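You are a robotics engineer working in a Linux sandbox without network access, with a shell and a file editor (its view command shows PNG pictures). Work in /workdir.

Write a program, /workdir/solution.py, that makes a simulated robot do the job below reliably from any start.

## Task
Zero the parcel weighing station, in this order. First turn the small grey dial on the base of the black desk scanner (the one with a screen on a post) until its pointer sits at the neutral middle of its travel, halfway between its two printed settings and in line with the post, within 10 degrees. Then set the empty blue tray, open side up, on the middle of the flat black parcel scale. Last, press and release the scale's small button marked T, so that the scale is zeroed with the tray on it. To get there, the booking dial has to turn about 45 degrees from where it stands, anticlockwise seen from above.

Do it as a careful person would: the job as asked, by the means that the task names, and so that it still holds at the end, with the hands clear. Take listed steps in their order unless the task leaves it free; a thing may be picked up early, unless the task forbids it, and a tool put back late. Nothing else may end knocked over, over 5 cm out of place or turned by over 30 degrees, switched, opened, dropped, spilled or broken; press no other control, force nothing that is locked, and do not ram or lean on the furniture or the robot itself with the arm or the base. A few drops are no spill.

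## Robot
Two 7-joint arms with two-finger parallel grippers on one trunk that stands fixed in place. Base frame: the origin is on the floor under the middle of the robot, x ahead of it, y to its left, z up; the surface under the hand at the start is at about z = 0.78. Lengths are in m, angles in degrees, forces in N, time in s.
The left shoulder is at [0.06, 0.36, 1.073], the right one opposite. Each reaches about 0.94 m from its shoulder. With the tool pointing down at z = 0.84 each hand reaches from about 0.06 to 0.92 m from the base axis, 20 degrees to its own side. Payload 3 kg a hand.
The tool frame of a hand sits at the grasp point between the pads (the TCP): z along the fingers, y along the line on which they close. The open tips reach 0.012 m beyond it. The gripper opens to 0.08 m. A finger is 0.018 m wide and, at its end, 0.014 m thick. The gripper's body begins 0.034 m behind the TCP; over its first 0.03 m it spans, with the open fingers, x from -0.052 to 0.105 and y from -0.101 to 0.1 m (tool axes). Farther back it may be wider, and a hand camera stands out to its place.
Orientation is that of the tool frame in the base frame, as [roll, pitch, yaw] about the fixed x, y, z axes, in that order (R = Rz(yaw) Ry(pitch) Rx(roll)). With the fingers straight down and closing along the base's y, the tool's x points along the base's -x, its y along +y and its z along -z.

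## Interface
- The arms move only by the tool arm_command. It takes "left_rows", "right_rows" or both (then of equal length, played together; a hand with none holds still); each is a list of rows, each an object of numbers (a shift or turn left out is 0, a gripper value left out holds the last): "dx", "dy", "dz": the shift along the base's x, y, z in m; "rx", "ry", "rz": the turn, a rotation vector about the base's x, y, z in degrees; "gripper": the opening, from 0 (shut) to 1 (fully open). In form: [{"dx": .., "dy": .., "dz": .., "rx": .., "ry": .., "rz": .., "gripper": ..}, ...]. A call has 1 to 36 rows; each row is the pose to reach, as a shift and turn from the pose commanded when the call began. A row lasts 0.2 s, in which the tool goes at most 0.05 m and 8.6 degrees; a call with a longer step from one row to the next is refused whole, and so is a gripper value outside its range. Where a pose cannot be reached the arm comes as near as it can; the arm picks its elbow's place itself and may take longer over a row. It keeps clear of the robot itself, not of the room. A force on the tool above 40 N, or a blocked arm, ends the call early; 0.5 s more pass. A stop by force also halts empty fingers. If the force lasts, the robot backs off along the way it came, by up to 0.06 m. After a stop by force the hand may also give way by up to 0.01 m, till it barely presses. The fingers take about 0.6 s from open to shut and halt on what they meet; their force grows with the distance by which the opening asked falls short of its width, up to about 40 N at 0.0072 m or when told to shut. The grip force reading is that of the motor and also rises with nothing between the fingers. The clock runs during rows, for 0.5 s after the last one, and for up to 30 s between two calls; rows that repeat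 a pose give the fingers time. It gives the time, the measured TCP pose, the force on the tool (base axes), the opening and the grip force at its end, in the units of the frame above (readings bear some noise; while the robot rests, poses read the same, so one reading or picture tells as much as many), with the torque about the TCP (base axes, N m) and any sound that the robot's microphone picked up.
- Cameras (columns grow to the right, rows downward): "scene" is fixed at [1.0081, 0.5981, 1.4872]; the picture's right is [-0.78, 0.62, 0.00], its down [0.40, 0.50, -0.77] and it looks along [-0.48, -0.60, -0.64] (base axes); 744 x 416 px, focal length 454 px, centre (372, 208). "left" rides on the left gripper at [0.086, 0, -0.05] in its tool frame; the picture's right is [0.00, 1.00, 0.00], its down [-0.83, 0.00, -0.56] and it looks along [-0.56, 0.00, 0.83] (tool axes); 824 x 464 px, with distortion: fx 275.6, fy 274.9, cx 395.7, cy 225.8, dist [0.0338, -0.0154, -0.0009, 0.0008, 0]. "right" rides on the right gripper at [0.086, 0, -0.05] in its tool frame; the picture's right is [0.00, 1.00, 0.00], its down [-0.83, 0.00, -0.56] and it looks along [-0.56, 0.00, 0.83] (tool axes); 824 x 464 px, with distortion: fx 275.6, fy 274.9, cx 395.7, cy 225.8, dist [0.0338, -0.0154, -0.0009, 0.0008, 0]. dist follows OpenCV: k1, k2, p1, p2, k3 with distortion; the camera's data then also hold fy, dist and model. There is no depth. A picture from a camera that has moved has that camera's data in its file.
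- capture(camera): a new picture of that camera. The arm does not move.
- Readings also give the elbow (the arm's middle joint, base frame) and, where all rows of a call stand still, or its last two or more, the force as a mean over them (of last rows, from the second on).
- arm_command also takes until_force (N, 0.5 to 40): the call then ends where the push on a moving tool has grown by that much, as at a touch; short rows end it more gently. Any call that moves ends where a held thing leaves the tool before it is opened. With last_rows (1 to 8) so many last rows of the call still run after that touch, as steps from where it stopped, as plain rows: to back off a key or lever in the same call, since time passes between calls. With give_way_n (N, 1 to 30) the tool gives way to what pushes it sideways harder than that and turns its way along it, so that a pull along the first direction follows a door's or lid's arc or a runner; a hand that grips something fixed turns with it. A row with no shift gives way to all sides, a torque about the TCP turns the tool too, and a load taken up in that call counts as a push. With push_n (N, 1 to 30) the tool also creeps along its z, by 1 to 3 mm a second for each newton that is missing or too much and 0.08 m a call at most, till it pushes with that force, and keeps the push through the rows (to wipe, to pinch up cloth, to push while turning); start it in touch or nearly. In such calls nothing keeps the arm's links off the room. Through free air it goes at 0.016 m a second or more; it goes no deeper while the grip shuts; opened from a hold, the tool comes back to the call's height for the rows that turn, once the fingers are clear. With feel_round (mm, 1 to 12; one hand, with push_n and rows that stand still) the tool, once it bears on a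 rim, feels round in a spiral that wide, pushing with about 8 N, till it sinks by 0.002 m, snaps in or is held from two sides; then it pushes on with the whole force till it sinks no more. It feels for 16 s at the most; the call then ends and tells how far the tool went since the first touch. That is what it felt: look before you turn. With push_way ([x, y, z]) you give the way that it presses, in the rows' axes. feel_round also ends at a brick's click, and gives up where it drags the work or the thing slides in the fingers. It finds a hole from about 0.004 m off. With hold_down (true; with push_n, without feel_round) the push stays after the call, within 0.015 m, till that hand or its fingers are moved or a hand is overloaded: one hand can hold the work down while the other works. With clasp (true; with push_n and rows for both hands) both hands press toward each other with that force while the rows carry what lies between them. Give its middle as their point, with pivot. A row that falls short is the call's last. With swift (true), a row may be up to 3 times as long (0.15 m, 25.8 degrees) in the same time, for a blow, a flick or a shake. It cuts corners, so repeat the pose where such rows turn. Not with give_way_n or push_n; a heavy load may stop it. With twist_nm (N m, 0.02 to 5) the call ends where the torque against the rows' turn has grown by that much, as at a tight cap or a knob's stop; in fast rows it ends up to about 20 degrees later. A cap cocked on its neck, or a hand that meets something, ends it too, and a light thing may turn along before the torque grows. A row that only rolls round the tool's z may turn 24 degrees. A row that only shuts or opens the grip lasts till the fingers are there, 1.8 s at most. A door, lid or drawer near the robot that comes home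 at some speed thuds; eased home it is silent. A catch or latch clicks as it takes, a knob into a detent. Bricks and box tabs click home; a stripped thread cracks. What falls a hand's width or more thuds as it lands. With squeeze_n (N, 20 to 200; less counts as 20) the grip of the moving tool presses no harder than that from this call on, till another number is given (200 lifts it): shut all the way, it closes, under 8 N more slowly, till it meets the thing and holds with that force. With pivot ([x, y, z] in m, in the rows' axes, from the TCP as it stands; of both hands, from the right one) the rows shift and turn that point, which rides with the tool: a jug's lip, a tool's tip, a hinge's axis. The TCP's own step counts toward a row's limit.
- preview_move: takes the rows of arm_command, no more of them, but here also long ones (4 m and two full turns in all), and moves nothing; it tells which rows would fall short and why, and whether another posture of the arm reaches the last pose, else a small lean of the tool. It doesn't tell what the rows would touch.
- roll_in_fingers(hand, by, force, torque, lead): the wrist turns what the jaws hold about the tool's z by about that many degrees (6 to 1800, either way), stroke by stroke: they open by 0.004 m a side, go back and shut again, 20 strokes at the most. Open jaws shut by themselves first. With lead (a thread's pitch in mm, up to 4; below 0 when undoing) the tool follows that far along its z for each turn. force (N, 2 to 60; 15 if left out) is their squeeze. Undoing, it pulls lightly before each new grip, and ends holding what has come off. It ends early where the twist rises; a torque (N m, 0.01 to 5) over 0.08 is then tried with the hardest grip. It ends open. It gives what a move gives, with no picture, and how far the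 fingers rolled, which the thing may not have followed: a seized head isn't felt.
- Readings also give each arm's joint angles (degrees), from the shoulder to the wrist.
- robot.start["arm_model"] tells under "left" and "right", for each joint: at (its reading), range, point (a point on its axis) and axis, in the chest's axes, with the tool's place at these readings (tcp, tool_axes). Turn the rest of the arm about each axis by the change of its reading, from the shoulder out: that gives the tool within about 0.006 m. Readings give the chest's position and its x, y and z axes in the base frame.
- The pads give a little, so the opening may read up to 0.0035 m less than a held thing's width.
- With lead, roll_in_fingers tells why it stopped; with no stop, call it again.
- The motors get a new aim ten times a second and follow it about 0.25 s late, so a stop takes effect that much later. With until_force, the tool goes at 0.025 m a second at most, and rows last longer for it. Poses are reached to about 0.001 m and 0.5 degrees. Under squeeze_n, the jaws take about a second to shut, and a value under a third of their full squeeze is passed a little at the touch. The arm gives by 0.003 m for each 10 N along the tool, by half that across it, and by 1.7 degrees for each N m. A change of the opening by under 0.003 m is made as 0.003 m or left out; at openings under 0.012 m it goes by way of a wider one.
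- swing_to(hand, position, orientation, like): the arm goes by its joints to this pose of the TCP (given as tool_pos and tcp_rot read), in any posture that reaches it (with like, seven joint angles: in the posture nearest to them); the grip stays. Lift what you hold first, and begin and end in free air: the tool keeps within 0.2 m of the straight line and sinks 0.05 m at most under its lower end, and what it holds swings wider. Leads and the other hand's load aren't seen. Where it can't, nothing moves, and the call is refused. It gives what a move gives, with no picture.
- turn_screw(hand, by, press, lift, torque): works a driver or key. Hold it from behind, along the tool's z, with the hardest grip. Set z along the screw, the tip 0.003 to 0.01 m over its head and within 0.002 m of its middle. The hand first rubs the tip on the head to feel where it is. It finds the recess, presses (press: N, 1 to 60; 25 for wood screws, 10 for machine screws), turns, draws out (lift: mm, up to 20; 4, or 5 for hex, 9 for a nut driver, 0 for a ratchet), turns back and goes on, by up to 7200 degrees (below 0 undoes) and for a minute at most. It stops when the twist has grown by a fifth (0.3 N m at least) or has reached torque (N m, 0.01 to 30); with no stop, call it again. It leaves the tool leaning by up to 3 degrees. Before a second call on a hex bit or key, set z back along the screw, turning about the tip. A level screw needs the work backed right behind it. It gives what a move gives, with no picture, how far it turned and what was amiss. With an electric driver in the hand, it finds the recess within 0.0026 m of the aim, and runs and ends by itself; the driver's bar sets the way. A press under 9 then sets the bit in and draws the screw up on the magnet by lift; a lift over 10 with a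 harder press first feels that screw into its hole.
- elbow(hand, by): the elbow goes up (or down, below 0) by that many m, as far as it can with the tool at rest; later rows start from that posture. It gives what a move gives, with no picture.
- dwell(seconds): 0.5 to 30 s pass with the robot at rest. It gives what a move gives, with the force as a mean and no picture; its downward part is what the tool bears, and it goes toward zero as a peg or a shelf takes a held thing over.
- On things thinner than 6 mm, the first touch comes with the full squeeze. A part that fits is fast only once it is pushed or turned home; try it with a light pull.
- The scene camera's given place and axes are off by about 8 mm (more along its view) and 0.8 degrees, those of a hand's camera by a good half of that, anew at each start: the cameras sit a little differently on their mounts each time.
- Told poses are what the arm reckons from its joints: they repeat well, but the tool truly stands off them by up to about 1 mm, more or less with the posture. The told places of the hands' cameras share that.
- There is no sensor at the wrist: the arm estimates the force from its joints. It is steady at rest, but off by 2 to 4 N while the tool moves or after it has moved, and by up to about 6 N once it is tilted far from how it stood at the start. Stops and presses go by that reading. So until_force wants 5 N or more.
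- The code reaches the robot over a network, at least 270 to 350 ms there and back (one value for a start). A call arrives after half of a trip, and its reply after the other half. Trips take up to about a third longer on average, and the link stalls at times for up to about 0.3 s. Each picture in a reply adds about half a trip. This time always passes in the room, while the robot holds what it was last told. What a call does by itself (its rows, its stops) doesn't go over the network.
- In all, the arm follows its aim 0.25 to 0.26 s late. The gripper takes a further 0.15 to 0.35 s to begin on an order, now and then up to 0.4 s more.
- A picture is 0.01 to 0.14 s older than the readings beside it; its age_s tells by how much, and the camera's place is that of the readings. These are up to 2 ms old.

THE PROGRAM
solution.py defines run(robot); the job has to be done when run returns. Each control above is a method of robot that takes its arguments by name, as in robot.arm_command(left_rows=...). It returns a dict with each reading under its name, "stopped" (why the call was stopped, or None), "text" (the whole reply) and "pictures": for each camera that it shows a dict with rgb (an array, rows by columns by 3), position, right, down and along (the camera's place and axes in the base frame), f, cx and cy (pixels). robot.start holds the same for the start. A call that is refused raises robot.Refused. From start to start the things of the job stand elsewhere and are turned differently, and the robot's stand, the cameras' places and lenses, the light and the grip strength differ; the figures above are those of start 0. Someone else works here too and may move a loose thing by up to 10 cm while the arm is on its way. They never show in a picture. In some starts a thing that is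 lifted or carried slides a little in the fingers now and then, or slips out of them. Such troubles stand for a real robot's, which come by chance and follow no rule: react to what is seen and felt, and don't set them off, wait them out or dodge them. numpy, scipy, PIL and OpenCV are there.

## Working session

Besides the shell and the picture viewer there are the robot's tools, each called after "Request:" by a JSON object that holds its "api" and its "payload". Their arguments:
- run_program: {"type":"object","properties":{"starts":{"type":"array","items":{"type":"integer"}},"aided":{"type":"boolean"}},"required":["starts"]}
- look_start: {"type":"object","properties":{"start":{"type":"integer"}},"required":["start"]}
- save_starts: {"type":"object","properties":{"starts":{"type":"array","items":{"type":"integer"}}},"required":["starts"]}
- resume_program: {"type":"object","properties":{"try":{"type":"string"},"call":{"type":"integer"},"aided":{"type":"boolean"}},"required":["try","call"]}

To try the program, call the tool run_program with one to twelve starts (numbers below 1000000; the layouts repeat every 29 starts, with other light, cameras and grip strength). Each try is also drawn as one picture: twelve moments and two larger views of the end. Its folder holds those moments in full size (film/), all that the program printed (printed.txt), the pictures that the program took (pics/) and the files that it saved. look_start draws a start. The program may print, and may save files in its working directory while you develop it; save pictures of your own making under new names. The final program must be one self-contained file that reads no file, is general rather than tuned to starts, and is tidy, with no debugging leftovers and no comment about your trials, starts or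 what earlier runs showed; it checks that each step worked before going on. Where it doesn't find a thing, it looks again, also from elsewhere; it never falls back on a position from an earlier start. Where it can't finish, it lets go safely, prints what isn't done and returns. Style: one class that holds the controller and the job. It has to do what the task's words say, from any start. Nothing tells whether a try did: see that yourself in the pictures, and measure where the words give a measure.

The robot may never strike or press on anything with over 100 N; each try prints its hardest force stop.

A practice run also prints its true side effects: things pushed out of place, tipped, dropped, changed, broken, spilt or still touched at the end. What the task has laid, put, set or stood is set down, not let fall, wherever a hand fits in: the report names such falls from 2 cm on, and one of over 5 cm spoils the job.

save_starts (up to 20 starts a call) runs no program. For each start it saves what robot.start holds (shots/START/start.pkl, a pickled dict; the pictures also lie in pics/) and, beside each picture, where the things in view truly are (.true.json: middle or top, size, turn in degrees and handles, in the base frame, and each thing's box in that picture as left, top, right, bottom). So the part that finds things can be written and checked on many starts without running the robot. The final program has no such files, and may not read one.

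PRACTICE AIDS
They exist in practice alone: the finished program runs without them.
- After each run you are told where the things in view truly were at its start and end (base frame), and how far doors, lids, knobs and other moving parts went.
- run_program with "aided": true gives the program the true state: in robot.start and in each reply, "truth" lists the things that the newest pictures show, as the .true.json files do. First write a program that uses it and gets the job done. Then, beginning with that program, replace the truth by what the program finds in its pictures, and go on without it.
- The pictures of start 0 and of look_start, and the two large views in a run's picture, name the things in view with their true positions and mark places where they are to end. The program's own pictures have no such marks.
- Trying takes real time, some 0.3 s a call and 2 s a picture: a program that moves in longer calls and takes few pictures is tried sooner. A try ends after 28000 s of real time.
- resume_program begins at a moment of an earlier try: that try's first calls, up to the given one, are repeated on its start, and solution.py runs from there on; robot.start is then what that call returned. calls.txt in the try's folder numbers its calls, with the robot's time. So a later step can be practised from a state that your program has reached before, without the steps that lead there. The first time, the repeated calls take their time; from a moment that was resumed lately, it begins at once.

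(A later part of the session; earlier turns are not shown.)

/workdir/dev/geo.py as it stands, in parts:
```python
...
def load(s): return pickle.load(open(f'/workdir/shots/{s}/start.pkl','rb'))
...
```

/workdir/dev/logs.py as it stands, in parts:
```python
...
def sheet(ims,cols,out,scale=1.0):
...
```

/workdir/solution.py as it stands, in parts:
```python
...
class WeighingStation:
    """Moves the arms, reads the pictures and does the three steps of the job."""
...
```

Request:
{"api": "run_program", "payload": {"starts": [14,15,28]}}

```text
start 14: the program ran to its end; ended at 112 s after 60 calls; force stops 0; side effects: none; picture: runs/007_start14/film.png
truly, at the start (base frame, m): booking dial middle [0.915, 0.18, 0.819], turned to 45.0 degrees (shut -45.0, open 45.0); weighing tray middle [0.331, -0.214, 0.795], turned -100.0 degrees; parcel scale pan top [0.688, 0.18, 0.808], turned -90.0 degrees; parcel scale tare button middle [0.555, 0.099, 0.809], slid to -0.0 (shut 0.0, open 0.002); rubber stamp middle [0.67, -0.03, 0.819], turned -90.0 degrees; ink pad middle [0.643, -0.16, 0.787], turned -90.0 degrees; delivery card middle [0.53, -0.06, 0.78], turned -90.0 degrees; ink pad lid middle [0.716, -0.16, 0.784], turned to 178.0 degrees (shut 0.0, open 178.0); mailing bag middle [0.565, 0.441, 0.793], turned -164.0 degrees; print key middle [0.848, -0.1, 0.858], slid to -0.0 (shut 0.0, open 0.003); stained parcel middle [0.34, 0.0, 0.832], turned -90.0 degrees; printer power switch middle [0.847, -0.02, 0.859], turned to -12.0 degrees (shut -12.0, open 12.0); parcel scale middle [0.67, 0.18, 0.794], turned -90.0 degrees; printer lid latch middle [0.883, -0.105, 0.864], slid to -0.0 (shut 0.0, open 0.006); scanner trigger middle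 [0.909, -0.25, 0.885], slid to -0.0 (shut 0.0, open 0.004); hand scanner middle [0.911, -0.25, 0.866], turned -90.0 degrees
truly, at the end (base frame, m): booking dial middle [0.915, 0.18, 0.819], turned to -0.2 degrees (shut -45.0, open 45.0); weighing tray middle [0.688, 0.182, 0.823], turned -90.0 degrees; parcel scale pan top [0.688, 0.18, 0.808], turned -90.0 degrees; parcel scale tare button middle [0.555, 0.099, 0.809], slid to -0.0 (shut 0.0, open 0.002); parcel scale middle [0.67, 0.18, 0.794], turned -90.0 degrees; rubber stamp middle [0.67, -0.03, 0.819], turned -90.0 degrees; delivery card middle [0.53, -0.06, 0.78], turned -90.0 degrees; stained parcel middle [0.34, 0.0, 0.832], turned -90.0 degrees; mailing bag middle [0.565, 0.441, 0.793], turned -164.0 degrees; printer power switch middle [0.847, -0.02, 0.859], turned to -12.0 degrees (shut -12.0, open 12.0); desk scanner middle [0.839, 0.18, 1.032], turned -90.0 degrees; ink pad middle [0.643, -0.16, 0.787], turned -90.0 degrees; clear key middle [0.925, 0.085, 0.813], slid to -0.0 (shut 0.0, open 0.003); print key middle [0.848, -0.1, 0.858], slid to -0.0 (shut 0.0, open 0.003); scanner power switch middle [0.925, 0.275, 0.814], turned to -12.0 degrees (shut -12.0, open 12.0); ink pad lid middle [0.716, -0.16, 0.784], turned to 178.0 degrees (shut 0.0, open 178.0)
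truly, parts that move: booking dial turns from -45 (shut) to 45 (open) degrees: 45 at the start, -0.3 to 45 on the way, -0.2 at the end; parcel scale tare button slides from 0 (shut) to 2 (open) mm: -0 at the start, -0 to 1.5 on the way, -0 at the end; ink pad lid turns from 0 (shut) to 178 (open) degrees: 178 at the start, 178 to 178 on the way, 178 at the end; print key slides from 0 (shut) to 3 (open) mm: -0 at the start, -0 to -0 on the way, -0 at the end; printer power switch turns from -12 (shut) to 12 (open) degrees: -12 at the start, -12 to -12 on the way, -12 at the end; printer lid latch slides from 0 (shut) to 6 (open) mm: -0 at the start, -0 to -0 on the way, -0 at the end; scanner trigger slides from 0 (shut) to 4 (open) mm: -0 at the start, -0 to -0 on the way, -0 at the end; scanner power switch turns from -12 (shut) to 12 (open) degrees: -12 at the start, -12 to -12 on the way, -12 at the end
The dial's pointer is 0.3 degrees from its middle.
Tray at [ 0.333 -0.216] 79, grip 79 1 0.33
The tray is 2 mm from the middle of the scale, and the display reads 0 g.

start 15: the program ran to its end; ended at 113 s after 60 calls; force stops 0; side effects: none; picture: runs/007_start15/film.png
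truly, at the start (base frame, m): booking dial middle [0.915, 0.23, 0.819], turned to 45.0 degrees (shut -45.0, open 45.0); weighing tray middle [0.395, -0.23, 0.795], turned -2.0 degrees; parcel scale pan top [0.688, 0.23, 0.808], turned -90.0 degrees; parcel scale tare button middle [0.555, 0.149, 0.809], slid to -0.0 (shut 0.0, open 0.002); ink pad middle [0.643, -0.11, 0.787], turned -90.0 degrees; parcel scale middle [0.67, 0.23, 0.794], turned -90.0 degrees; rubber stamp middle [0.67, 0.02, 0.819], turned -90.0 degrees; ink pad lid middle [0.716, -0.11, 0.784], turned to 178.0 degrees (shut 0.0, open 178.0); delivery card middle [0.53, -0.01, 0.78], turned -90.0 degrees; print key middle [0.848, -0.05, 0.858], slid to -0.0 (shut 0.0, open 0.003); mailing bag middle [0.565, 0.491, 0.793], turned -164.0 degrees; stained parcel middle [0.34, 0.05, 0.832], turned -90.0 degrees; printer lid latch middle [0.883, -0.055, 0.864], slid to -0.0 (shut 0.0, open 0.006); scanner trigger middle [0.909, -0.2, 0.885], slid to -0.0 (shut 0.0, open 0.004); printer power switch middle [0.847, 0.03, 0.859], turned to -12.0 degrees (shut -12.0, open 12.0); hand scanner middle [0.911, -0.2, 0.866], turned -90.0 degrees
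truly, at the end (base frame, m): booking dial middle [0.915, 0.23, 0.819], turned to -0.5 degrees (shut -45.0, open 45.0); weighing tray middle [0.678, 0.231, 0.823], turned -90.0 degrees; parcel scale pan top [0.688, 0.23, 0.808], turned -90.0 degrees; parcel scale tare button middle [0.555, 0.149, 0.809], slid to -0.0 (shut 0.0, open 0.002); parcel scale middle [0.67, 0.23, 0.794], turned -90.0 degrees; rubber stamp middle [0.67, 0.02, 0.819], turned -90.0 degrees; delivery card middle [0.53, -0.01, 0.78], turned -90.0 degrees; stained parcel middle [0.34, 0.05, 0.832], turned -90.0 degrees; mailing bag middle [0.565, 0.491, 0.793], turned -164.0 degrees; printer power switch middle [0.847, 0.03, 0.859], turned to -12.0 degrees (shut -12.0, open 12.0); desk scanner middle [0.839, 0.23, 1.032], turned -90.0 degrees; ink pad middle [0.643, -0.11, 0.787], turned -90.0 degrees; clear key middle [0.925, 0.135, 0.813], slid to -0.0 (shut 0.0, open 0.003); print key middle [0.848, -0.05, 0.858], slid to -0.0 (shut 0.0, open 0.003); ink pad lid middle [0.716, -0.11, 0.784], turned to 178.0 degrees (shut 0.0, open 178.0); label printer middle [0.896, -0.01, 0.82], turned -90.0 degrees
truly, parts that move: booking dial turns from -45 (shut) to 45 (open) degrees: 45 at the start, -0.5 to 45 on the way, -0.5 at the end; parcel scale tare button slides from 0 (shut) to 2 (open) mm: -0 at the start, -0 to 1.5 on the way, -0 at the end; ink pad lid turns from 0 (shut) to 178 (open) degrees: 178 at the start, 178 to 178 on the way, 178 at the end; print key slides from 0 (shut) to 3 (open) mm: -0 at the start, -0 to -0 on the way, -0 at the end; printer lid latch slides from 0 (shut) to 6 (open) mm: -0 at the start, -0 to -0 on the way, -0 at the end; scanner trigger slides from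 0 (shut) to 4 (open) mm: -0 at the start, -0 to -0 on the way, -0 at the end; printer power switch turns from -12 (shut) to 12 (open) degrees: -12 at the start, -12 to -12 on the way, -12 at the end; clear key slides from 0 (shut) to 3 (open) mm: -0 at the start, -0 to -0 on the way, -0 at the end
The dial's pointer is 0.9 degrees from its middle.
Tray at [ 0.395 -0.231] -2, grip 178 -1 -0.06
The tray is 11 mm from the middle of the scale, and the display reads 0 g.

start 28: the program ran to its end; ended at 107 s after 60 calls; force stops 0; side effects: none; picture: runs/007_start28/film.png
truly, at the start (base frame, m): booking dial middle [0.915, 0.18, 0.819], turned to 45.0 degrees (shut -45.0, open 45.0); weighing tray middle [0.279, -0.199, 0.795], turned 90.0 degrees; parcel scale pan top [0.688, 0.18, 0.808], turned -90.0 degrees; parcel scale tare button middle [0.555, 0.099, 0.809], slid to -0.0 (shut 0.0, open 0.002); rubber stamp middle [0.67, -0.03, 0.819], turned -90.0 degrees; delivery card middle [0.53, -0.06, 0.78], turned -90.0 degrees; ink pad middle [0.643, -0.16, 0.787], turned -90.0 degrees; ink pad lid middle [0.716, -0.16, 0.784], turned to 178.0 degrees (shut 0.0, open 178.0); stained parcel middle [0.34, 0.0, 0.832], turned -90.0 degrees; print key middle [0.848, -0.1, 0.858], slid to -0.0 (shut 0.0, open 0.003); printer power switch middle [0.847, -0.02, 0.859], turned to -12.0 degrees (shut -12.0, open 12.0); printer lid latch middle [0.883, -0.105, 0.864], slid to -0.0 (shut 0.0, open 0.006); parcel scale middle [0.67, 0.18, 0.794], turned -90.0 degrees; mailing bag middle [0.565, 0.441, 0.793], turned -164.0 degrees; scanner trigger middle [0.909, -0.25, 0.885], slid to -0.0 (shut 0.0, open 0.004); label printer middle [0.896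, -0.06, 0.82], turned -90.0 degrees
truly, at the end (base frame, m): booking dial middle [0.915, 0.18, 0.819], turned to 0.9 degrees (shut -45.0, open 45.0); weighing tray middle [0.688, 0.184, 0.823], turned 90.0 degrees; parcel scale pan top [0.688, 0.18, 0.808], turned -90.0 degrees; parcel scale tare button middle [0.555, 0.099, 0.809], slid to -0.0 (shut 0.0, open 0.002); parcel scale middle [0.67, 0.18, 0.794], turned -90.0 degrees; rubber stamp middle [0.67, -0.03, 0.819], turned -90.0 degrees; delivery card middle [0.53, -0.06, 0.78], turned -90.0 degrees; stained parcel middle [0.34, 0.0, 0.832], turned -90.0 degrees; mailing bag middle [0.565, 0.441, 0.793], turned -164.0 degrees; printer power switch middle [0.847, -0.02, 0.859], turned to -12.0 degrees (shut -12.0, open 12.0); desk scanner middle [0.839, 0.18, 1.032], turned -90.0 degrees; ink pad middle [0.643, -0.16, 0.787], turned -90.0 degrees; clear key middle [0.925, 0.085, 0.813], slid to -0.0 (shut 0.0, open 0.003); print key middle [0.848, -0.1, 0.858], slid to -0.0 (shut 0.0, open 0.003); ink pad lid middle [0.716, -0.16, 0.784], turned to 178.0 degrees (shut 0.0, open 178.0); label printer middle [0.896, -0.06, 0.82], turned -90.0 degrees
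truly, parts that move: booking dial turns from -45 (shut) to 45 (open) degrees: 45 at the start, 0.9 to 45 on the way, 0.9 at the end; parcel scale tare button slides from 0 (shut) to 2 (open) mm: -0 at the start, -0 to 1.4 on the way, -0 at the end; ink pad lid turns from 0 (shut) to 178 (open) degrees: 178 at the start, 178 to 178 on the way, 178 at the end; print key slides from 0 (shut) to 3 (open) mm: -0 at the start, -0 to -0 on the way, -0 at the end; printer power switch turns from -12 (shut) to 12 (open) degrees: -12 at the start, -12 to -12 on the way, -12 at the end; printer lid latch slides from 0 (shut) to 6 (open) mm: -0 at the start, -0 to -0 on the way, -0 at the end; scanner trigger slides from 0 (shut) to 4 (open) mm: -0 at the start, -0 to -0 on the way, -0 at the end; scanner power switch turns from -12 (shut) to 12 (open) degrees: -12 at the start, -12 to -12 on the way, -12 at the end
The dial's pointer is -0.4 degrees from its middle.
Tray at [ 0.277 -0.201] 90, grip 90 1 0.30
The tray is 3 mm from the middle of the scale, and the display reads 0 g.
```

```bash
cd /workdir/dev && cat > pics.py <<'E'
import sys,glob,cv2,numpy as np,json
from logs import sheet
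def show(run,first=0,last=None,cols=4,scale=0.55,out='../v/a.png'):
    fs=sorted(f for f in glob.glob(f'/workdir/runs/{run}/pics/*_left.png'))[first:last]; ims=[]
    for f in fs:
        im=cv2.imread(f)[...,::-1].copy(); cv2.putText(im,f.split('/')[-1][:3]+' '+str(np.round(json.load(open(f[:-3]+'json'))['position'],3)),(5,25),0,0.8,(255,255,0),2); ims.append(im)
    sheet(ims,cols,out,scale)
if __name__=='__main__': show(sys.argv[1],*[int(a) for a in sys.argv[2:]])
E
python pics.py 007_start15
```

```text
(no output)
```

View /workdir/v/a.png

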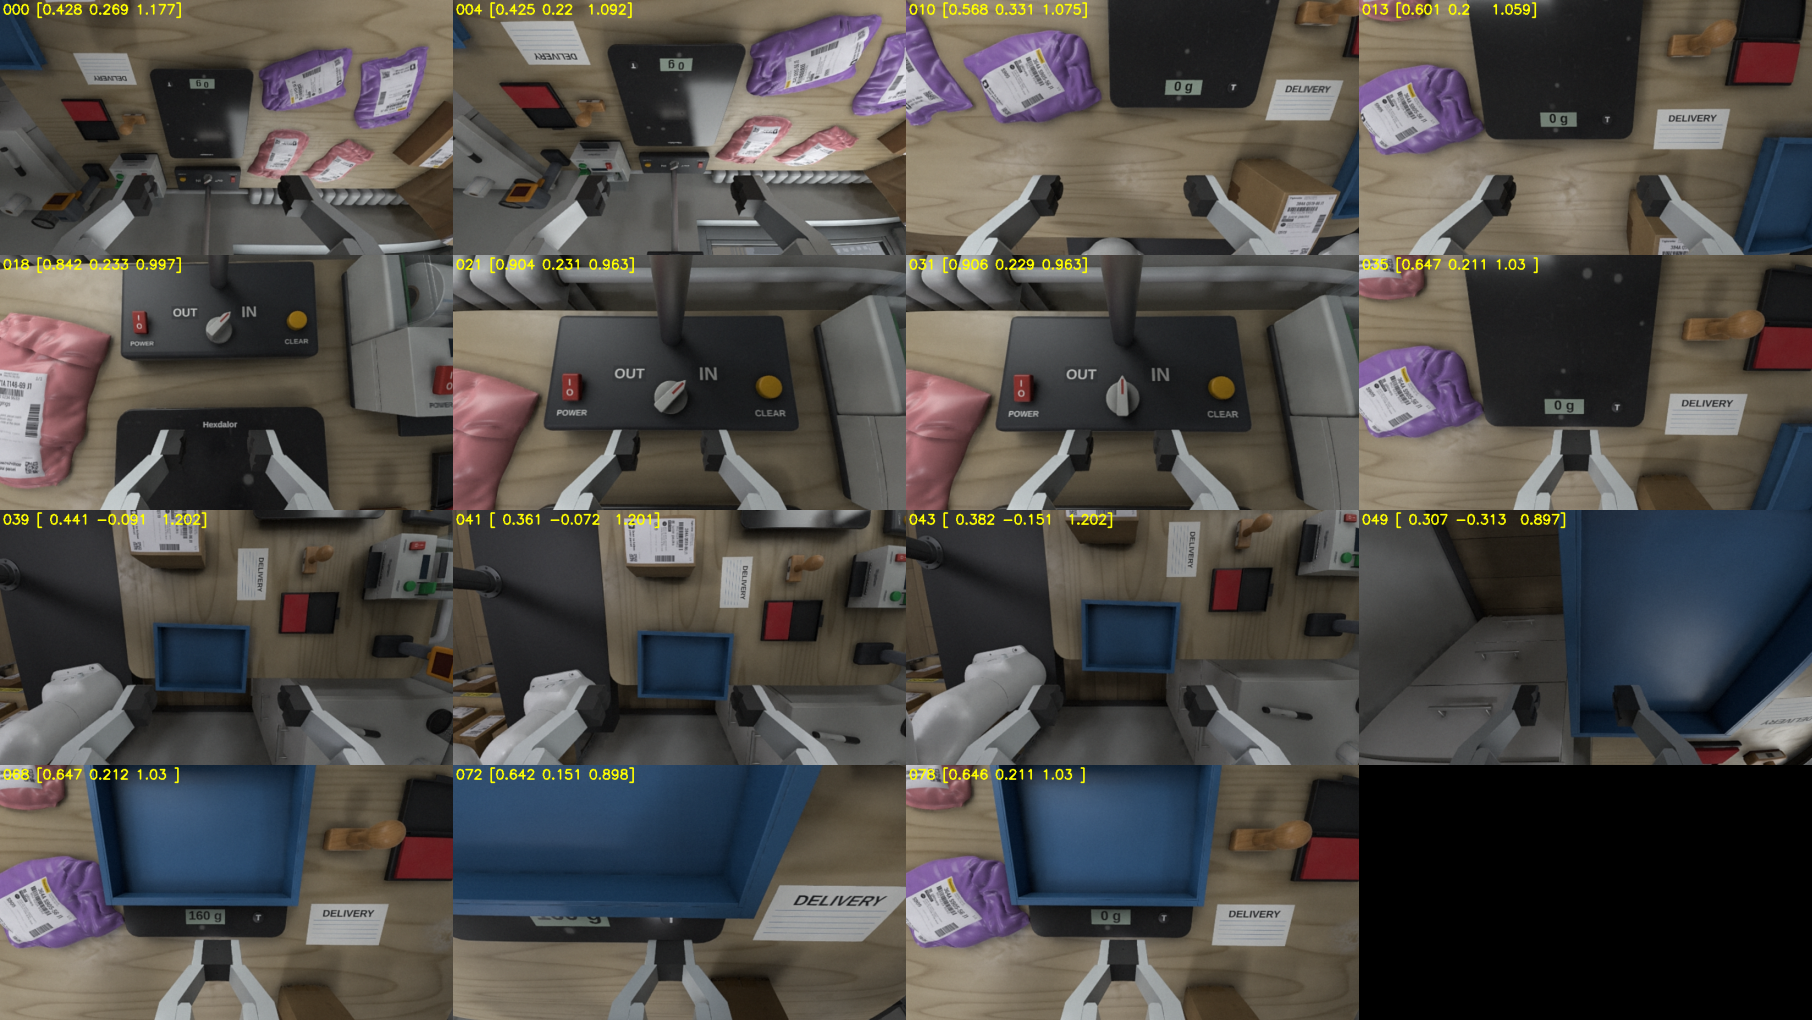

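View /workdir/runs/007_start28/film.png

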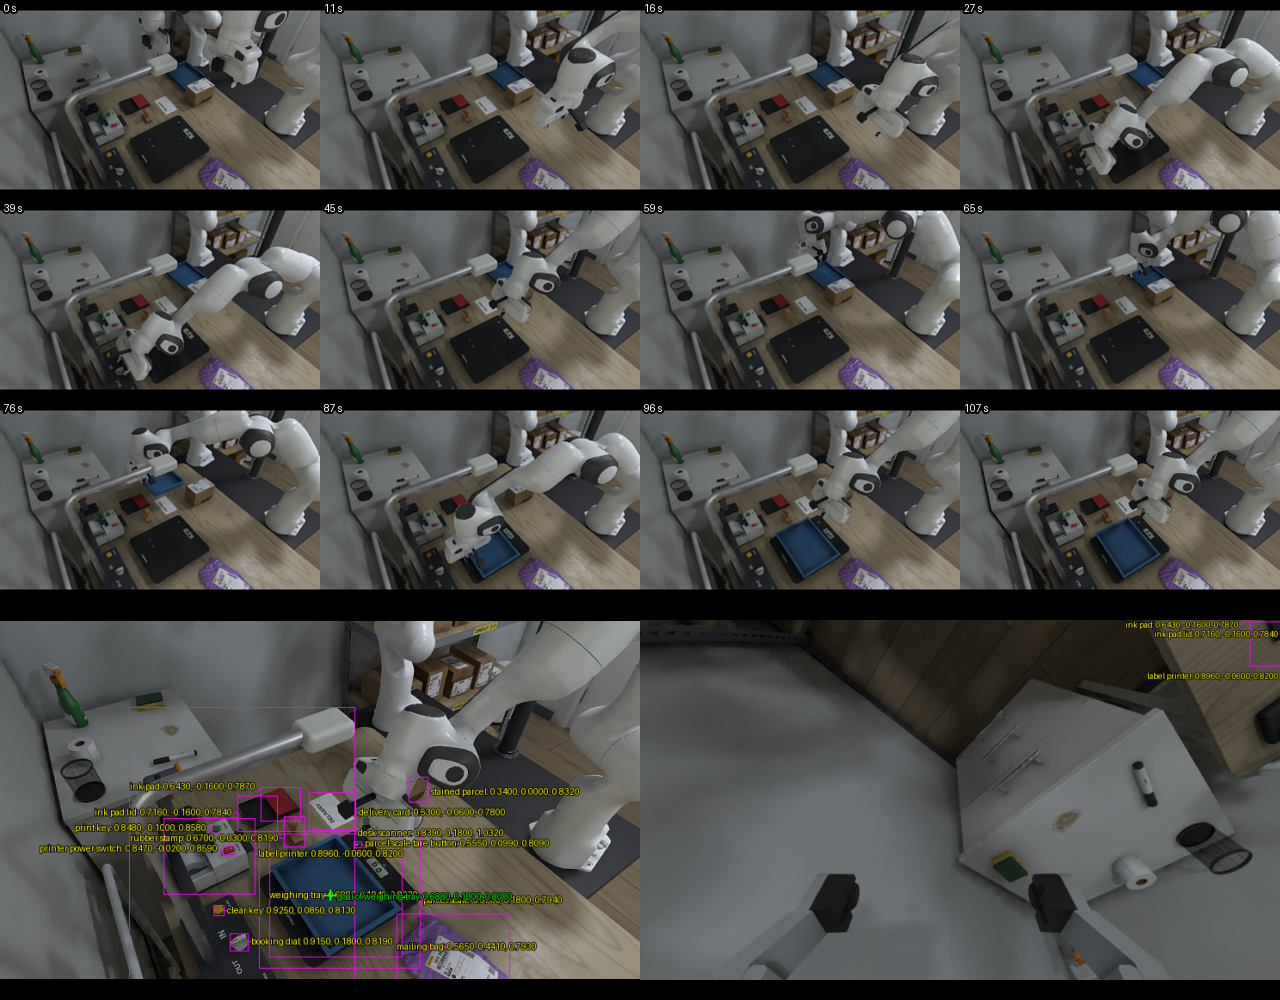

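```bash
cd /workdir && cp solution.py dev/src.py && cat > dev/trace.txt <<'E'


class _Trace:
    def __init__(s, robot):
        s.r = robot; s.start = robot.start; s.Refused = robot.Refused; s.f = open("trace.txt", "w"); s.n = 0
    def __getattr__(s, name):
        def call(**kw):
            L = getattr(s.r, name)(**kw); s.n += 1
            tr = [t for t in L.get("truth", []) if t["name"] == "weighing tray"]
            tr = [(t["centre"], t["yaw"], t["tilt"], t["foot_top_z"]) for t in tr]
            if name == "capture":
                print(s.n, "capture", tr, file=s.f, flush=True)
            else:
                extra = [l for l in L["text"].split("\n") if l and not l.startswith(("left", "right", "t:", "chest"))]
                print(s.n, L["t"], L["left_tool_pos"], L["left_tcp_rot"], "F", L["left_wrist_force"], "T", L["left_torque"], "w", L["left_gripper_width"],
                      "q", [round(q) for q in L["left_joint angles"]], L["stopped"], extra, tr, file=s.f, flush=True)
            return L
        return call


def run(robot):
    WeighingStation(_Trace(robot)).run()
E
cat > dev/mk.sh <<'E'
#!/bin/sh
cd /workdir; if [ "$1" = t ]; then cat dev/src.py dev/trace.txt > solution.py; else cp dev/src.py solution.py; fi; python -c "import solution"
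E
chmod +x dev/mk.sh; dev/mk.sh t
```

```text
(no output)
```

Request:
{"api": "run_program", "payload": {"starts": [15,4,5,12], "aided": true}}

```text
start 15: the program ran to its end; ended at 133 s after 68 calls; force stops 0; side effects: none; picture: runs/008_start15/film.png
truly, at the start (base frame, m): booking dial middle [0.915, 0.23, 0.819], turned to 45.0 degrees (shut -45.0, open 45.0); weighing tray middle [0.395, -0.23, 0.795], turned -2.0 degrees; parcel scale pan top [0.688, 0.23, 0.808], turned -90.0 degrees; parcel scale tare button middle [0.555, 0.149, 0.809], slid to -0.0 (shut 0.0, open 0.002); ink pad middle [0.643, -0.11, 0.787], turned -90.0 degrees; parcel scale middle [0.67, 0.23, 0.794], turned -90.0 degrees; rubber stamp middle [0.67, 0.02, 0.819], turned -90.0 degrees; ink pad lid middle [0.716, -0.11, 0.784], turned to 178.0 degrees (shut 0.0, open 178.0); delivery card middle [0.53, -0.01, 0.78], turned -90.0 degrees; print key middle [0.848, -0.05, 0.858], slid to -0.0 (shut 0.0, open 0.003); mailing bag middle [0.565, 0.491, 0.793], turned -164.0 degrees; stained parcel middle [0.34, 0.05, 0.832], turned -90.0 degrees; printer lid latch middle [0.883, -0.055, 0.864], slid to -0.0 (shut 0.0, open 0.006); scanner trigger middle [0.909, -0.2, 0.885], slid to -0.0 (shut 0.0, open 0.004); printer power switch middle [0.847, 0.03, 0.859], turned to -12.0 degrees (shut -12.0, open 12.0); hand scanner middle [0.911, -0.2, 0.866], turned -90.0 degrees
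truly, at the end (base frame, m): booking dial middle [0.915, 0.23, 0.819], turned to 1.9 degrees (shut -45.0, open 45.0); weighing tray middle [0.688, 0.231, 0.823], turned -90.0 degrees; parcel scale pan top [0.688, 0.23, 0.808], turned -90.0 degrees; parcel scale tare button middle [0.555, 0.149, 0.809], slid to -0.0 (shut 0.0, open 0.002); parcel scale middle [0.67, 0.23, 0.794], turned -90.0 degrees; rubber stamp middle [0.67, 0.02, 0.819], turned -90.0 degrees; delivery card middle [0.53, -0.01, 0.78], turned -90.0 degrees; stained parcel middle [0.34, 0.05, 0.832], turned -90.0 degrees; mailing bag middle [0.565, 0.491, 0.793], turned -164.0 degrees; printer power switch middle [0.847, 0.03, 0.859], turned to -12.0 degrees (shut -12.0, open 12.0); desk scanner middle [0.839, 0.23, 1.032], turned -90.0 degrees; ink pad middle [0.643, -0.11, 0.787], turned -90.0 degrees; clear key middle [0.925, 0.135, 0.813], slid to -0.0 (shut 0.0, open 0.003); print key middle [0.848, -0.05, 0.858], slid to -0.0 (shut 0.0, open 0.003); ink pad lid middle [0.716, -0.11, 0.784], turned to 178.0 degrees (shut 0.0, open 178.0); label printer middle [0.896, -0.01, 0.82], turned -90.0 degrees
truly, parts that move: booking dial turns from -45 (shut) to 45 (open) degrees: 45 at the start, 1.9 to 45 on the way, 1.9 at the end; parcel scale tare button slides from 0 (shut) to 2 (open) mm: -0 at the start, -0 to 1.4 on the way, -0 at the end; ink pad lid turns from 0 (shut) to 178 (open) degrees: 178 at the start, 178 to 178 on the way, 178 at the end; print key slides from 0 (shut) to 3 (open) mm: -0 at the start, -0 to -0 on the way, -0 at the end; printer lid latch slides from 0 (shut) to 6 (open) mm: -0 at the start, -0 to -0 on the way, -0 at the end; scanner trigger slides from 0 (shut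) to 4 (open) mm: -0 at the start, -0 to -0 on the way, -0 at the end; printer power switch turns from -12 (shut) to 12 (open) degrees: -12 at the start, -12 to -12 on the way, -12 at the end; clear key slides from 0 (shut) to 3 (open) mm: -0 at the start, -0 to -0 on the way, -0 at the end
The dial's pointer is -1.4 degrees from its middle.
Tray at [ 0.396 -0.231] -2, grip 178 -1 -0.06
The tray has moved.
Tray at [ 0.336 -0.161] -1, grip 179 -1 -0.05
The tray is 1 mm from the middle of the scale, and the display reads 0 g.

start 4: the program ran to its end; ended at 115 s after 60 calls; force stops 0; side effects: none; picture: runs/008_start4/film.png
truly, at the start (base frame, m): booking dial middle [0.915, 0.23, 0.819], turned to 45.0 degrees (shut -45.0, open 45.0); weighing tray middle [0.287, -0.166, 0.795], turned -53.0 degrees; parcel scale pan top [0.688, 0.23, 0.808], turned -90.0 degrees; parcel scale tare button middle [0.555, 0.149, 0.809], slid to -0.0 (shut 0.0, open 0.002); stained parcel middle [0.34, 0.05, 0.832], turned -90.0 degrees; delivery card middle [0.53, -0.01, 0.78], turned -90.0 degrees; ink pad middle [0.644, -0.11, 0.787], turned -90.0 degrees; rubber stamp middle [0.67, 0.02, 0.819], turned -90.0 degrees; parcel scale middle [0.67, 0.23, 0.794], turned -90.0 degrees; mailing bag middle [0.565, 0.491, 0.793], turned -164.0 degrees; ink pad lid middle [0.716, -0.11, 0.784], turned to 178.0 degrees (shut 0.0, open 178.0)
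truly, at the end (base frame, m): booking dial middle [0.915, 0.23, 0.819], turned to 1.1 degrees (shut -45.0, open 45.0); weighing tray middle [0.689, 0.231, 0.823], turned -89.0 degrees; parcel scale pan top [0.688, 0.23, 0.808], turned -90.0 degrees; parcel scale tare button middle [0.555, 0.149, 0.809], slid to -0.0 (shut 0.0, open 0.002); parcel scale middle [0.67, 0.23, 0.794], turned -90.0 degrees; rubber stamp middle [0.67, 0.02, 0.819], turned -90.0 degrees; delivery card middle [0.53, -0.01, 0.78], turned -90.0 degrees; stained parcel middle [0.34, 0.05, 0.832], turned -90.0 degrees; mailing bag middle [0.565, 0.491, 0.793], turned -164.0 degrees; printer power switch middle [0.847, 0.03, 0.859], turned to -12.0 degrees (shut -12.0, open 12.0); desk scanner middle [0.839, 0.23, 1.032], turned -90.0 degrees; ink pad middle [0.644, -0.11, 0.787], turned -90.0 degrees; clear key middle [0.925, 0.135, 0.813], slid to -0.0 (shut 0.0, open 0.003); print key middle [0.848, -0.05, 0.858], slid to -0.0 (shut 0.0, open 0.003); ink pad lid middle [0.716, -0.11, 0.784], turned to 178.0 degrees (shut 0.0, open 178.0); label printer middle [0.896, -0.01, 0.82], turned -90.0 degrees
truly, parts that move: booking dial turns from -45 (shut) to 45 (open) degrees: 45 at the start, 1.1 to 45 on the way, 1.1 at the end; parcel scale tare button slides from 0 (shut) to 2 (open) mm: -0 at the start, -0 to 1.5 on the way, -0 at the end; ink pad lid turns from 0 (shut) to 178 (open) degrees: 178 at the start, 178 to 178 on the way, 178 at the end; printer power switch turns from -12 (shut) to 12 (open) degrees: -12 at the start, -12 to -12 on the way, -12 at the end; print key slides from 0 (shut) to 3 (open) mm: -0 at the start, -0 to -0 on the way, -0 at the end; clear key slides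 from 0 (shut) to 3 (open) mm: -0 at the start, -0 to -0 on the way, -0 at the end; printer lid latch slides from 0 (shut) to 6 (open) mm: -0 at the start, -0 to -0 on the way, -0 at the end; printer lid turns from 0 (shut) to 105 (open) degrees: 0 at the start, 0 to 0 on the way, 0 at the end
The dial's pointer is -0.9 degrees from its middle.
Tray at [ 0.287 -0.165] 127, grip 127 1 0.40
The tray is 0 mm from the middle of the scale, and the display reads 0 g.

start 5: the program ran to its end; ended at 134 s after 68 calls; force stops 0; side effects: none; picture: runs/008_start5/film.png
truly, at the start (base frame, m): booking dial middle [0.915, 0.18, 0.819], turned to 45.0 degrees (shut -45.0, open 45.0); weighing tray middle [0.351, -0.216, 0.795], turned 11.0 degrees; parcel scale pan top [0.688, 0.18, 0.808], turned -90.0 degrees; parcel scale tare button middle [0.555, 0.099, 0.809], slid to -0.0 (shut 0.0, open 0.002); mailing bag middle [0.565, 0.441, 0.793], turned -164.0 degrees; rubber stamp middle [0.67, -0.03, 0.819], turned -90.0 degrees; ink pad middle [0.643, -0.16, 0.787], turned -90.0 degrees; print key middle [0.848, -0.1, 0.858], slid to -0.0 (shut 0.0, open 0.003); ink pad lid middle [0.716, -0.16, 0.784], turned to 178.0 degrees (shut 0.0, open 178.0); delivery card middle [0.53, -0.06, 0.78], turned -90.0 degrees; printer power switch middle [0.847, -0.02, 0.859], turned to -12.0 degrees (shut -12.0, open 12.0); printer lid latch middle [0.883, -0.105, 0.864], slid to -0.0 (shut 0.0, open 0.006); parcel scale middle [0.67, 0.18, 0.794], turned -90.0 degrees; scanner trigger middle [0.909, -0.25, 0.885], slid to -0.0 (shut 0.0, open 0.004); hand scanner middle [0.911, -0.25, 0.866], turned -90.0 degrees; stained parcel middle [0.34, 0.0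, 0.832], turned -90.0 degrees
truly, at the end (base frame, m): booking dial middle [0.915, 0.18, 0.819], turned to -0.1 degrees (shut -45.0, open 45.0); weighing tray middle [0.689, 0.18, 0.823], turned -90.0 degrees; parcel scale pan top [0.688, 0.18, 0.808], turned -90.0 degrees; parcel scale tare button middle [0.555, 0.099, 0.809], slid to -0.0 (shut 0.0, open 0.002); parcel scale middle [0.67, 0.18, 0.794], turned -90.0 degrees; rubber stamp middle [0.67, -0.03, 0.819], turned -90.0 degrees; delivery card middle [0.53, -0.06, 0.78], turned -90.0 degrees; stained parcel middle [0.34, 0.0, 0.832], turned -90.0 degrees; mailing bag middle [0.565, 0.441, 0.793], turned -164.0 degrees; printer power switch middle [0.847, -0.02, 0.859], turned to -12.0 degrees (shut -12.0, open 12.0); desk scanner middle [0.839, 0.18, 1.032], turned -90.0 degrees; ink pad middle [0.643, -0.16, 0.787], turned -90.0 degrees; clear key middle [0.925, 0.085, 0.813], slid to -0.0 (shut 0.0, open 0.003); print key middle [0.848, -0.1, 0.858], slid to -0.0 (shut 0.0, open 0.003); scanner power switch middle [0.925, 0.275, 0.814], turned to -12.0 degrees (shut -12.0, open 12.0); ink pad lid middle [0.716, -0.16, 0.784], turned to 178.0 degrees (shut 0.0, open 178.0)
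truly, parts that move: booking dial turns from -45 (shut) to 45 (open) degrees: 45 at the start, -0.1 to 45 on the way, -0.1 at the end; parcel scale tare button slides from 0 (shut) to 2 (open) mm: -0 at the start, -0 to 1.6 on the way, -0 at the end; print key slides from 0 (shut) to 3 (open) mm: -0 at the start, -0 to -0 on the way, -0 at the end; ink pad lid turns from 0 (shut) to 178 (open) degrees: 178 at the start, 178 to 178 on the way, 178 at the end; printer power switch turns from -12 (shut) to 12 (open) degrees: -12 at the start, -12 to -12 on the way, -12 at the end; printer lid latch slides from 0 (shut) to 6 (open) mm: -0 at the start, -0 to -0 on the way, -0 at the end; scanner trigger slides from 0 (shut) to 4 (open) mm: -0 at the start, -0 to -0 on the way, -0 at the end; scanner power switch turns from -12 (shut) to 12 (open) degrees: -12 at the start, -12 to -12 on the way, -12 at the end
The dial's pointer is -0.3 degrees from its middle.
Tray at [ 0.349 -0.216] 11, grip 191 -1 -0.02
The tray has moved.
Tray at [ 0.36  -0.187] 12, grip 192 -1 -0.02
The tray is 1 mm from the middle of the scale, and the display reads 0 g.

start 12: the program ran to its end; ended at 112 s after 60 calls; force stops 0; side effects: none; picture: runs/008_start12/film.png
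truly, at the start (base frame, m): booking dial middle [0.965, 0.18, 0.819], turned to 45.0 degrees (shut -45.0, open 45.0); weighing tray middle [0.376, -0.234, 0.795], turned -123.0 degrees; parcel scale pan top [0.738, 0.18, 0.808], turned -90.0 degrees; parcel scale tare button middle [0.605, 0.099, 0.809], slid to -0.0 (shut 0.0, open 0.002); ink pad middle [0.694, -0.16, 0.787], turned -90.0 degrees; rubber stamp middle [0.72, -0.03, 0.819], turned -90.0 degrees; ink pad lid middle [0.766, -0.16, 0.784], turned to 178.0 degrees (shut 0.0, open 178.0); delivery card middle [0.58, -0.06, 0.78], turned -90.0 degrees; print key middle [0.898, -0.1, 0.858], slid to -0.0 (shut 0.0, open 0.003); printer power switch middle [0.897, -0.02, 0.859], turned to -12.0 degrees (shut -12.0, open 12.0); printer lid latch middle [0.933, -0.105, 0.864], slid to -0.0 (shut 0.0, open 0.006); mailing bag middle [0.615, 0.441, 0.793], turned -164.0 degrees; scanner trigger middle [0.959, -0.25, 0.885], slid to -0.0 (shut 0.0, open 0.004); hand scanner middle [0.962, -0.25, 0.866], turned -90.0 degrees; label printer middle [0.946, -0.06, 0.82], turned -90.0 degrees; stained parcel middle [0.39, 0.0, 0.832], turned -90.0 degrees
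truly, at the end (base frame, m): booking dial middle [0.965, 0.18, 0.819], turned to -0.4 degrees (shut -45.0, open 45.0); weighing tray middle [0.739, 0.179, 0.823], turned -89.0 degrees; parcel scale pan top [0.738, 0.18, 0.808], turned -90.0 degrees; parcel scale tare button middle [0.605, 0.099, 0.809], slid to -0.0 (shut 0.0, open 0.002); parcel scale middle [0.72, 0.18, 0.794], turned -90.0 degrees; rubber stamp middle [0.72, -0.03, 0.819], turned -90.0 degrees; delivery card middle [0.58, -0.06, 0.78], turned -90.0 degrees; stained parcel middle [0.39, 0.0, 0.832], turned -90.0 degrees; mailing bag middle [0.615, 0.441, 0.793], turned -164.0 degrees; printer power switch middle [0.897, -0.02, 0.859], turned to -12.0 degrees (shut -12.0, open 12.0); desk scanner middle [0.889, 0.18, 1.032], turned -90.0 degrees; ink pad middle [0.694, -0.16, 0.787], turned -90.0 degrees; clear key middle [0.975, 0.085, 0.813], slid to -0.0 (shut 0.0, open 0.003); print key middle [0.898, -0.1, 0.858], slid to -0.0 (shut 0.0, open 0.003); scanner power switch middle [0.974, 0.275, 0.814], turned to -12.0 degrees (shut -12.0, open 12.0); ink pad lid middle [0.766, -0.16, 0.784], turned to 178.0 degrees (shut 0.0, open 178.0)
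truly, parts that move: booking dial turns from -45 (shut) to 45 (open) degrees: 45 at the start, -0.4 to 45 on the way, -0.4 at the end; parcel scale tare button slides from 0 (shut) to 2 (open) mm: -0 at the start, -0 to 1.5 on the way, -0 at the end; ink pad lid turns from 0 (shut) to 178 (open) degrees: 178 at the start, 178 to 178 on the way, 178 at the end; print key slides from 0 (shut) to 3 (open) mm: -0 at the start, -0 to -0 on the way, -0 at the end; printer power switch turns from -12 (shut) to 12 (open) degrees: -12 at the start, -12 to -12 on the way, -12 at the end; printer lid latch slides from 0 (shut) to 6 (open) mm: -0 at the start, -0 to -0 on the way, -0 at the end; scanner trigger slides from 0 (shut) to 4 (open) mm: -0 at the start, -0 to -0 on the way, -0 at the end; scanner power switch turns from -12 (shut) to 12 (open) degrees: -12 at the start, -12 to -12 on the way, -12 at the end
The dial's pointer is 0.0 degrees from its middle.
Tray at [ 0.373 -0.231] 57, grip 57 1 0.39
The tray is 2 mm from the middle of the scale, and the display reads 0 g.
```

```bash
cd /workdir && sed -n 33,70p runs/008_start15/trace.txt | sed 's/ T \[[^]]*\]//' | cut -c1-330
```

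```text
33 57.0 [0.3807, -0.2093, 1.121] [-179.8, -24.2, 89.6] F [-0.1, 0.1, 0.1] w 0.0801 q [61, 38, 6, 53, -14, 110, -26] None [] [([0.395, -0.23, 0.795], -2.0, 0, [0.78, 0.81])]
34 capture [([0.395, -0.23, 0.795], -2.0, 0, [0.78, 0.81])]
35 61.0 [0.3803, -0.21, 0.9298] [179.9, -24.2, 89.7] F [-0.5, -1.0, 0.6] w 0.0801 q [61, 41, 4, 77, -13, 84, -22] None [] [([0.395, -0.23, 0.795], -2.0, 0, [0.78, 0.81])]
36 64.7 [0.3929, -0.3165, 0.9303] [180.0, 0.3, 178.5] F [-1.2, -0.3, 0.0] w 0.0481 q [68, 46, -6, 70, 5, 64, 60] None [] [([0.395, -0.23, 0.795], -2.0, 0, [0.78, 0.81])]
37 69.0 [0.3927, -0.3172, 0.8444] [179.8, -0.1, 177.7] F [-1.5, -1.5, -0.2] w 0.0481 q [68, 53, -7, 70, 7, 57, 58] None [] [([0.335, -0.16, 0.795], -1.0, 0, [0.78, 0.81])]
38 capture [([0.335, -0.16, 0.795], -1.0, 0, [0.78, 0.81])]
39 71.0 [0.3929, -0.3166, 0.9304] [-179.8, -0.3, 177.7] F [-0.7, -1.4, 1.4] w 0.0481 q [68, 46, -7, 70, 6, 64, 59] None [] [([0.335, -0.16, 0.795], -1.0, 0, [0.78, 0.81])]
40 74.5 [0.396, -0.2311, 0.9297] [-179.6, -23.9, 89.8] F [0.8, -1.1, 0.0] w 0.0801 q [60, 47, 5, 66, -13, 89, -23] None [] [([0.335, -0.16, 0.795], -1.0, 0, [0.78, 0.81])]
41 76.5 [0.3956, -0.231, 1.1003] [179.5, -23.8, 90.2] F [-0.9, -0.2, 0.5] w 0.0801 q [62, 48, 4, 40, -14, 114, -27] None [] [([0.335, -0.16, 0.795], -1.0, 0, [0.78, 0.81])]
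42 capture [([0.335, -0.16, 0.795], -1.0, 0, [0.78, 0.81])]
43 79.5 [0.3949, -0.2307, 0.9303] [-180.0, -24.2, 90.0] F [0.2, 0.3, 0.1] w 0.0801 q [61, 47, 4, 66, -13, 89, -23] None [] [([0.335, -0.16, 0.795], -1.0, 0, [0.78, 0.81])]
44 83.2 [0.3348, -0.2471, 0.9296] [-179.6, 0.2, 178.7] F [-2.4, -0.2, -0.1] w 0.0481 q [70, 29, -5, 100, 3, 51, 62] None [] [([0.335, -0.16, 0.795], -1.0, 0, [0.78, 0.81])]
45 87.5 [0.3328, -0.2475, 0.8452] [179.7, -0.1, 178.5] F [-2.7, -0.5, 1.5] w 0.0481 q [71, 37, -6, 100, 5, 44, 61] None [] [([0.335, -0.16, 0.795], -1.0, 0, [0.78, 0.81])]
46 capture [([0.335, -0.16, 0.795], -1.0, 0, [0.78, 0.81])]
47 91.0 [0.3341, -0.2465, 0.7997] [179.8, -0.1, 178.5] F [-0.9, -0.4, -0.2] w 0.0481 q [70, 42, -5, 99, 5, 40, 61] None [] [([0.335, -0.16, 0.795], -1.0, 0, [0.78, 0.81])]
48 93.0 [0.3341, -0.2461, 0.7996] [-179.8, 0.1, 178.6] F [-2.8, -1.1, 1.0] w 0.0023 q [70, 42, -5, 100, 5, 39, 61] None [] [([0.335, -0.16, 0.795], -1.0, 0, [0.78, 0.81])]
49 94.7 [0.3332, -0.2475, 0.8252] [-179.7, -0.1, 179.0] F [-1.3, -0.5, -2.7] w 0.0023 q [70, 39, -5, 100, 5, 41, 62] None [] [([0.333, -0.162, 0.82], -1.0, 0, [0.804, 0.836])]
50 96.8 [0.3336, -0.2474, 0.9296] [179.6, 0.1, 178.6] F [-1.5, -0.3, -1.2] w 0.0023 q [71, 29, -6, 99, 3, 52, 62] None [] [([0.335, -0.161, 0.925], -1.0, 0, [0.91, 0.941])]
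51 100.6 [0.4422, -0.1113, 0.9303] [180.0, 0.0, 89.9] F [-1.0, 0.4, -0.4] w 0.0023 q [48, 20, 3, 114, -2, 46, -38] None [] [([0.528, -0.11, 0.925], -90.0, 0, [0.91, 0.941])]
52 103.9 [0.4411, 0.1802, 0.9302] [180.0, 0.0, 89.9] F [-1.5, -0.2, -0.7] w 0.0023 q [32, -8, -6, 151, -1, 36, -64] None [] [([0.527, 0.181, 0.925], -90.0, 0, [0.91, 0.941])]
53 106.2 [0.6023, 0.2297, 0.9295] [180.0, 0.0, 89.9] F [-2.1, -1.6, -1.8] w 0.0023 q [28, 13, -14, 125, 5, 43, -80] None [] [([0.688, 0.231, 0.925], -90.0, 0, [0.909, 0.94])]
54 108.0 [0.6021, 0.2298, 0.868] [180.0, 0.0, 89.9] F [-2.1, -1.9, -1.4] w 0.0023 q [26, 20, -12, 126, 7, 35, -82] None [] [([0.688, 0.231, 0.863], -90.0, 0, [0.847, 0.879])]
55 111.5 [0.6023, 0.2294, 0.8278] [179.9, 0.1, 89.9] F [-2.8, -0.3, 0.2] w 0.0023 q [25, 25, -11, 125, 9, 30, -83] stopped in row 11 (left hand): the force on the tool changed by as much as was asked; the commanded pose now lies on the row's line, as far along as the tool got ["stopped in row 11 (left hand): the force on the too
56 113.5 [0.6023, 0.2294, 0.8278] [-179.7, -0.1, 90.4] F [0.2, 0.2, 1.0] w 0.0403 q [25, 25, -11, 125, 9, 31, -82] None [] [([0.688, 0.231, 0.823], -90.0, 0, [0.808, 0.838])]
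57 115.2 [0.6021, 0.2297, 0.8774] [179.9, 0.1, 90.5] F [-0.6, -0.5, -0.3] w 0.0403 q [26, 19, -12, 126, 7, 36, -81] None [] [([0.688, 0.231, 0.823], -90.0, 0, [0.808, 0.838])]
58 116.5 [0.6018, 0.2295, 0.9299] [179.9, 0.1, 90.4] F [-0.8, -0.7, 0.1] w 0.0403 q [26, 13, -12, 125, 4, 42, -79] None [] [([0.688, 0.231, 0.823], -90.0, 0, [0.808, 0.838])]
59 120.2 [0.5853, 0.2097, 0.9504] [-179.6, -22.0, -0.2] F [-0.2, -0.7, -0.2] w 0.0 q [22, 4, -7, 141, -21, 15, -146] None [] [([0.688, 0.231, 0.823], -90.0, 0, [0.808, 0.838])]
60 capture [([0.688, 0.231, 0.823], -90.0, 0, [0.808, 0.838])]
61 122.8 [0.5548, 0.1488, 0.9297] [179.9, -0.1, 0.0] F [-1.2, -0.9, -0.2] w 0.0 q [23, 10, 0, 129, 0, 41, -157] None [] [([0.688, 0.231, 0.823], -90.0, 0, [0.808, 0.838])]
62 124.3 [0.5538, 0.1488, 0.8461] [179.9, -0.1, 0.1] F [-0.3, -0.5, -0.3] w 0.0 q [25, 20, -2, 130, 2, 30, -158] None [] [([0.688, 0.231, 0.823], -90.0, 0, [0.808, 0.838])]
63 capture [([0.688, 0.231, 0.823], -90.0, 0, [0.808, 0.838])]
64 127.4 [0.5547, 0.1488, 0.8218] [179.9, -0.1, 0.1] F [-1.9, 1.2, 1.7] w 0.0 q [25, 23, -2, 130, 1, 27, -158] stopped in row 8 (left hand): the force on the tool changed by as much as was asked; the commanded pose now lies on the row's line, as far along as the tool got ['heard: click', "stopped in row 8 (left hand): the force 
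65 128.6 [0.5542, 0.149, 0.8451] [-179.9, 0.3, 0.1] F [-1.2, 1.3, -1.1] w 0.0 q [25, 20, -1, 130, 1, 31, -158] None [] [([0.688, 0.231, 0.823], -90.0, 0, [0.808, 0.838])]
66 130.1 [0.5544, 0.1484, 0.9297] [-179.9, 0.3, 0.0] F [-0.8, -1.1, -0.6] w 0.0 q [24, 10, -1, 129, 0, 42, -157] None [] [([0.688, 0.231, 0.823], -90.0, 0, [0.808, 0.838])]
67 131.8 [0.5849, 0.2094, 0.9503] [-179.8, -22.1, -0.3] F [-1.6, -0.8, 1.0] w 0.0 q [22, 4, -7, 141, -21, 14, -146] None [] [([0.688, 0.231, 0.823], -90.0, 0, [0.808, 0.838])]
68 capture [([0.688, 0.231, 0.823], -90.0, 0, [0.808, 0.838])]
```

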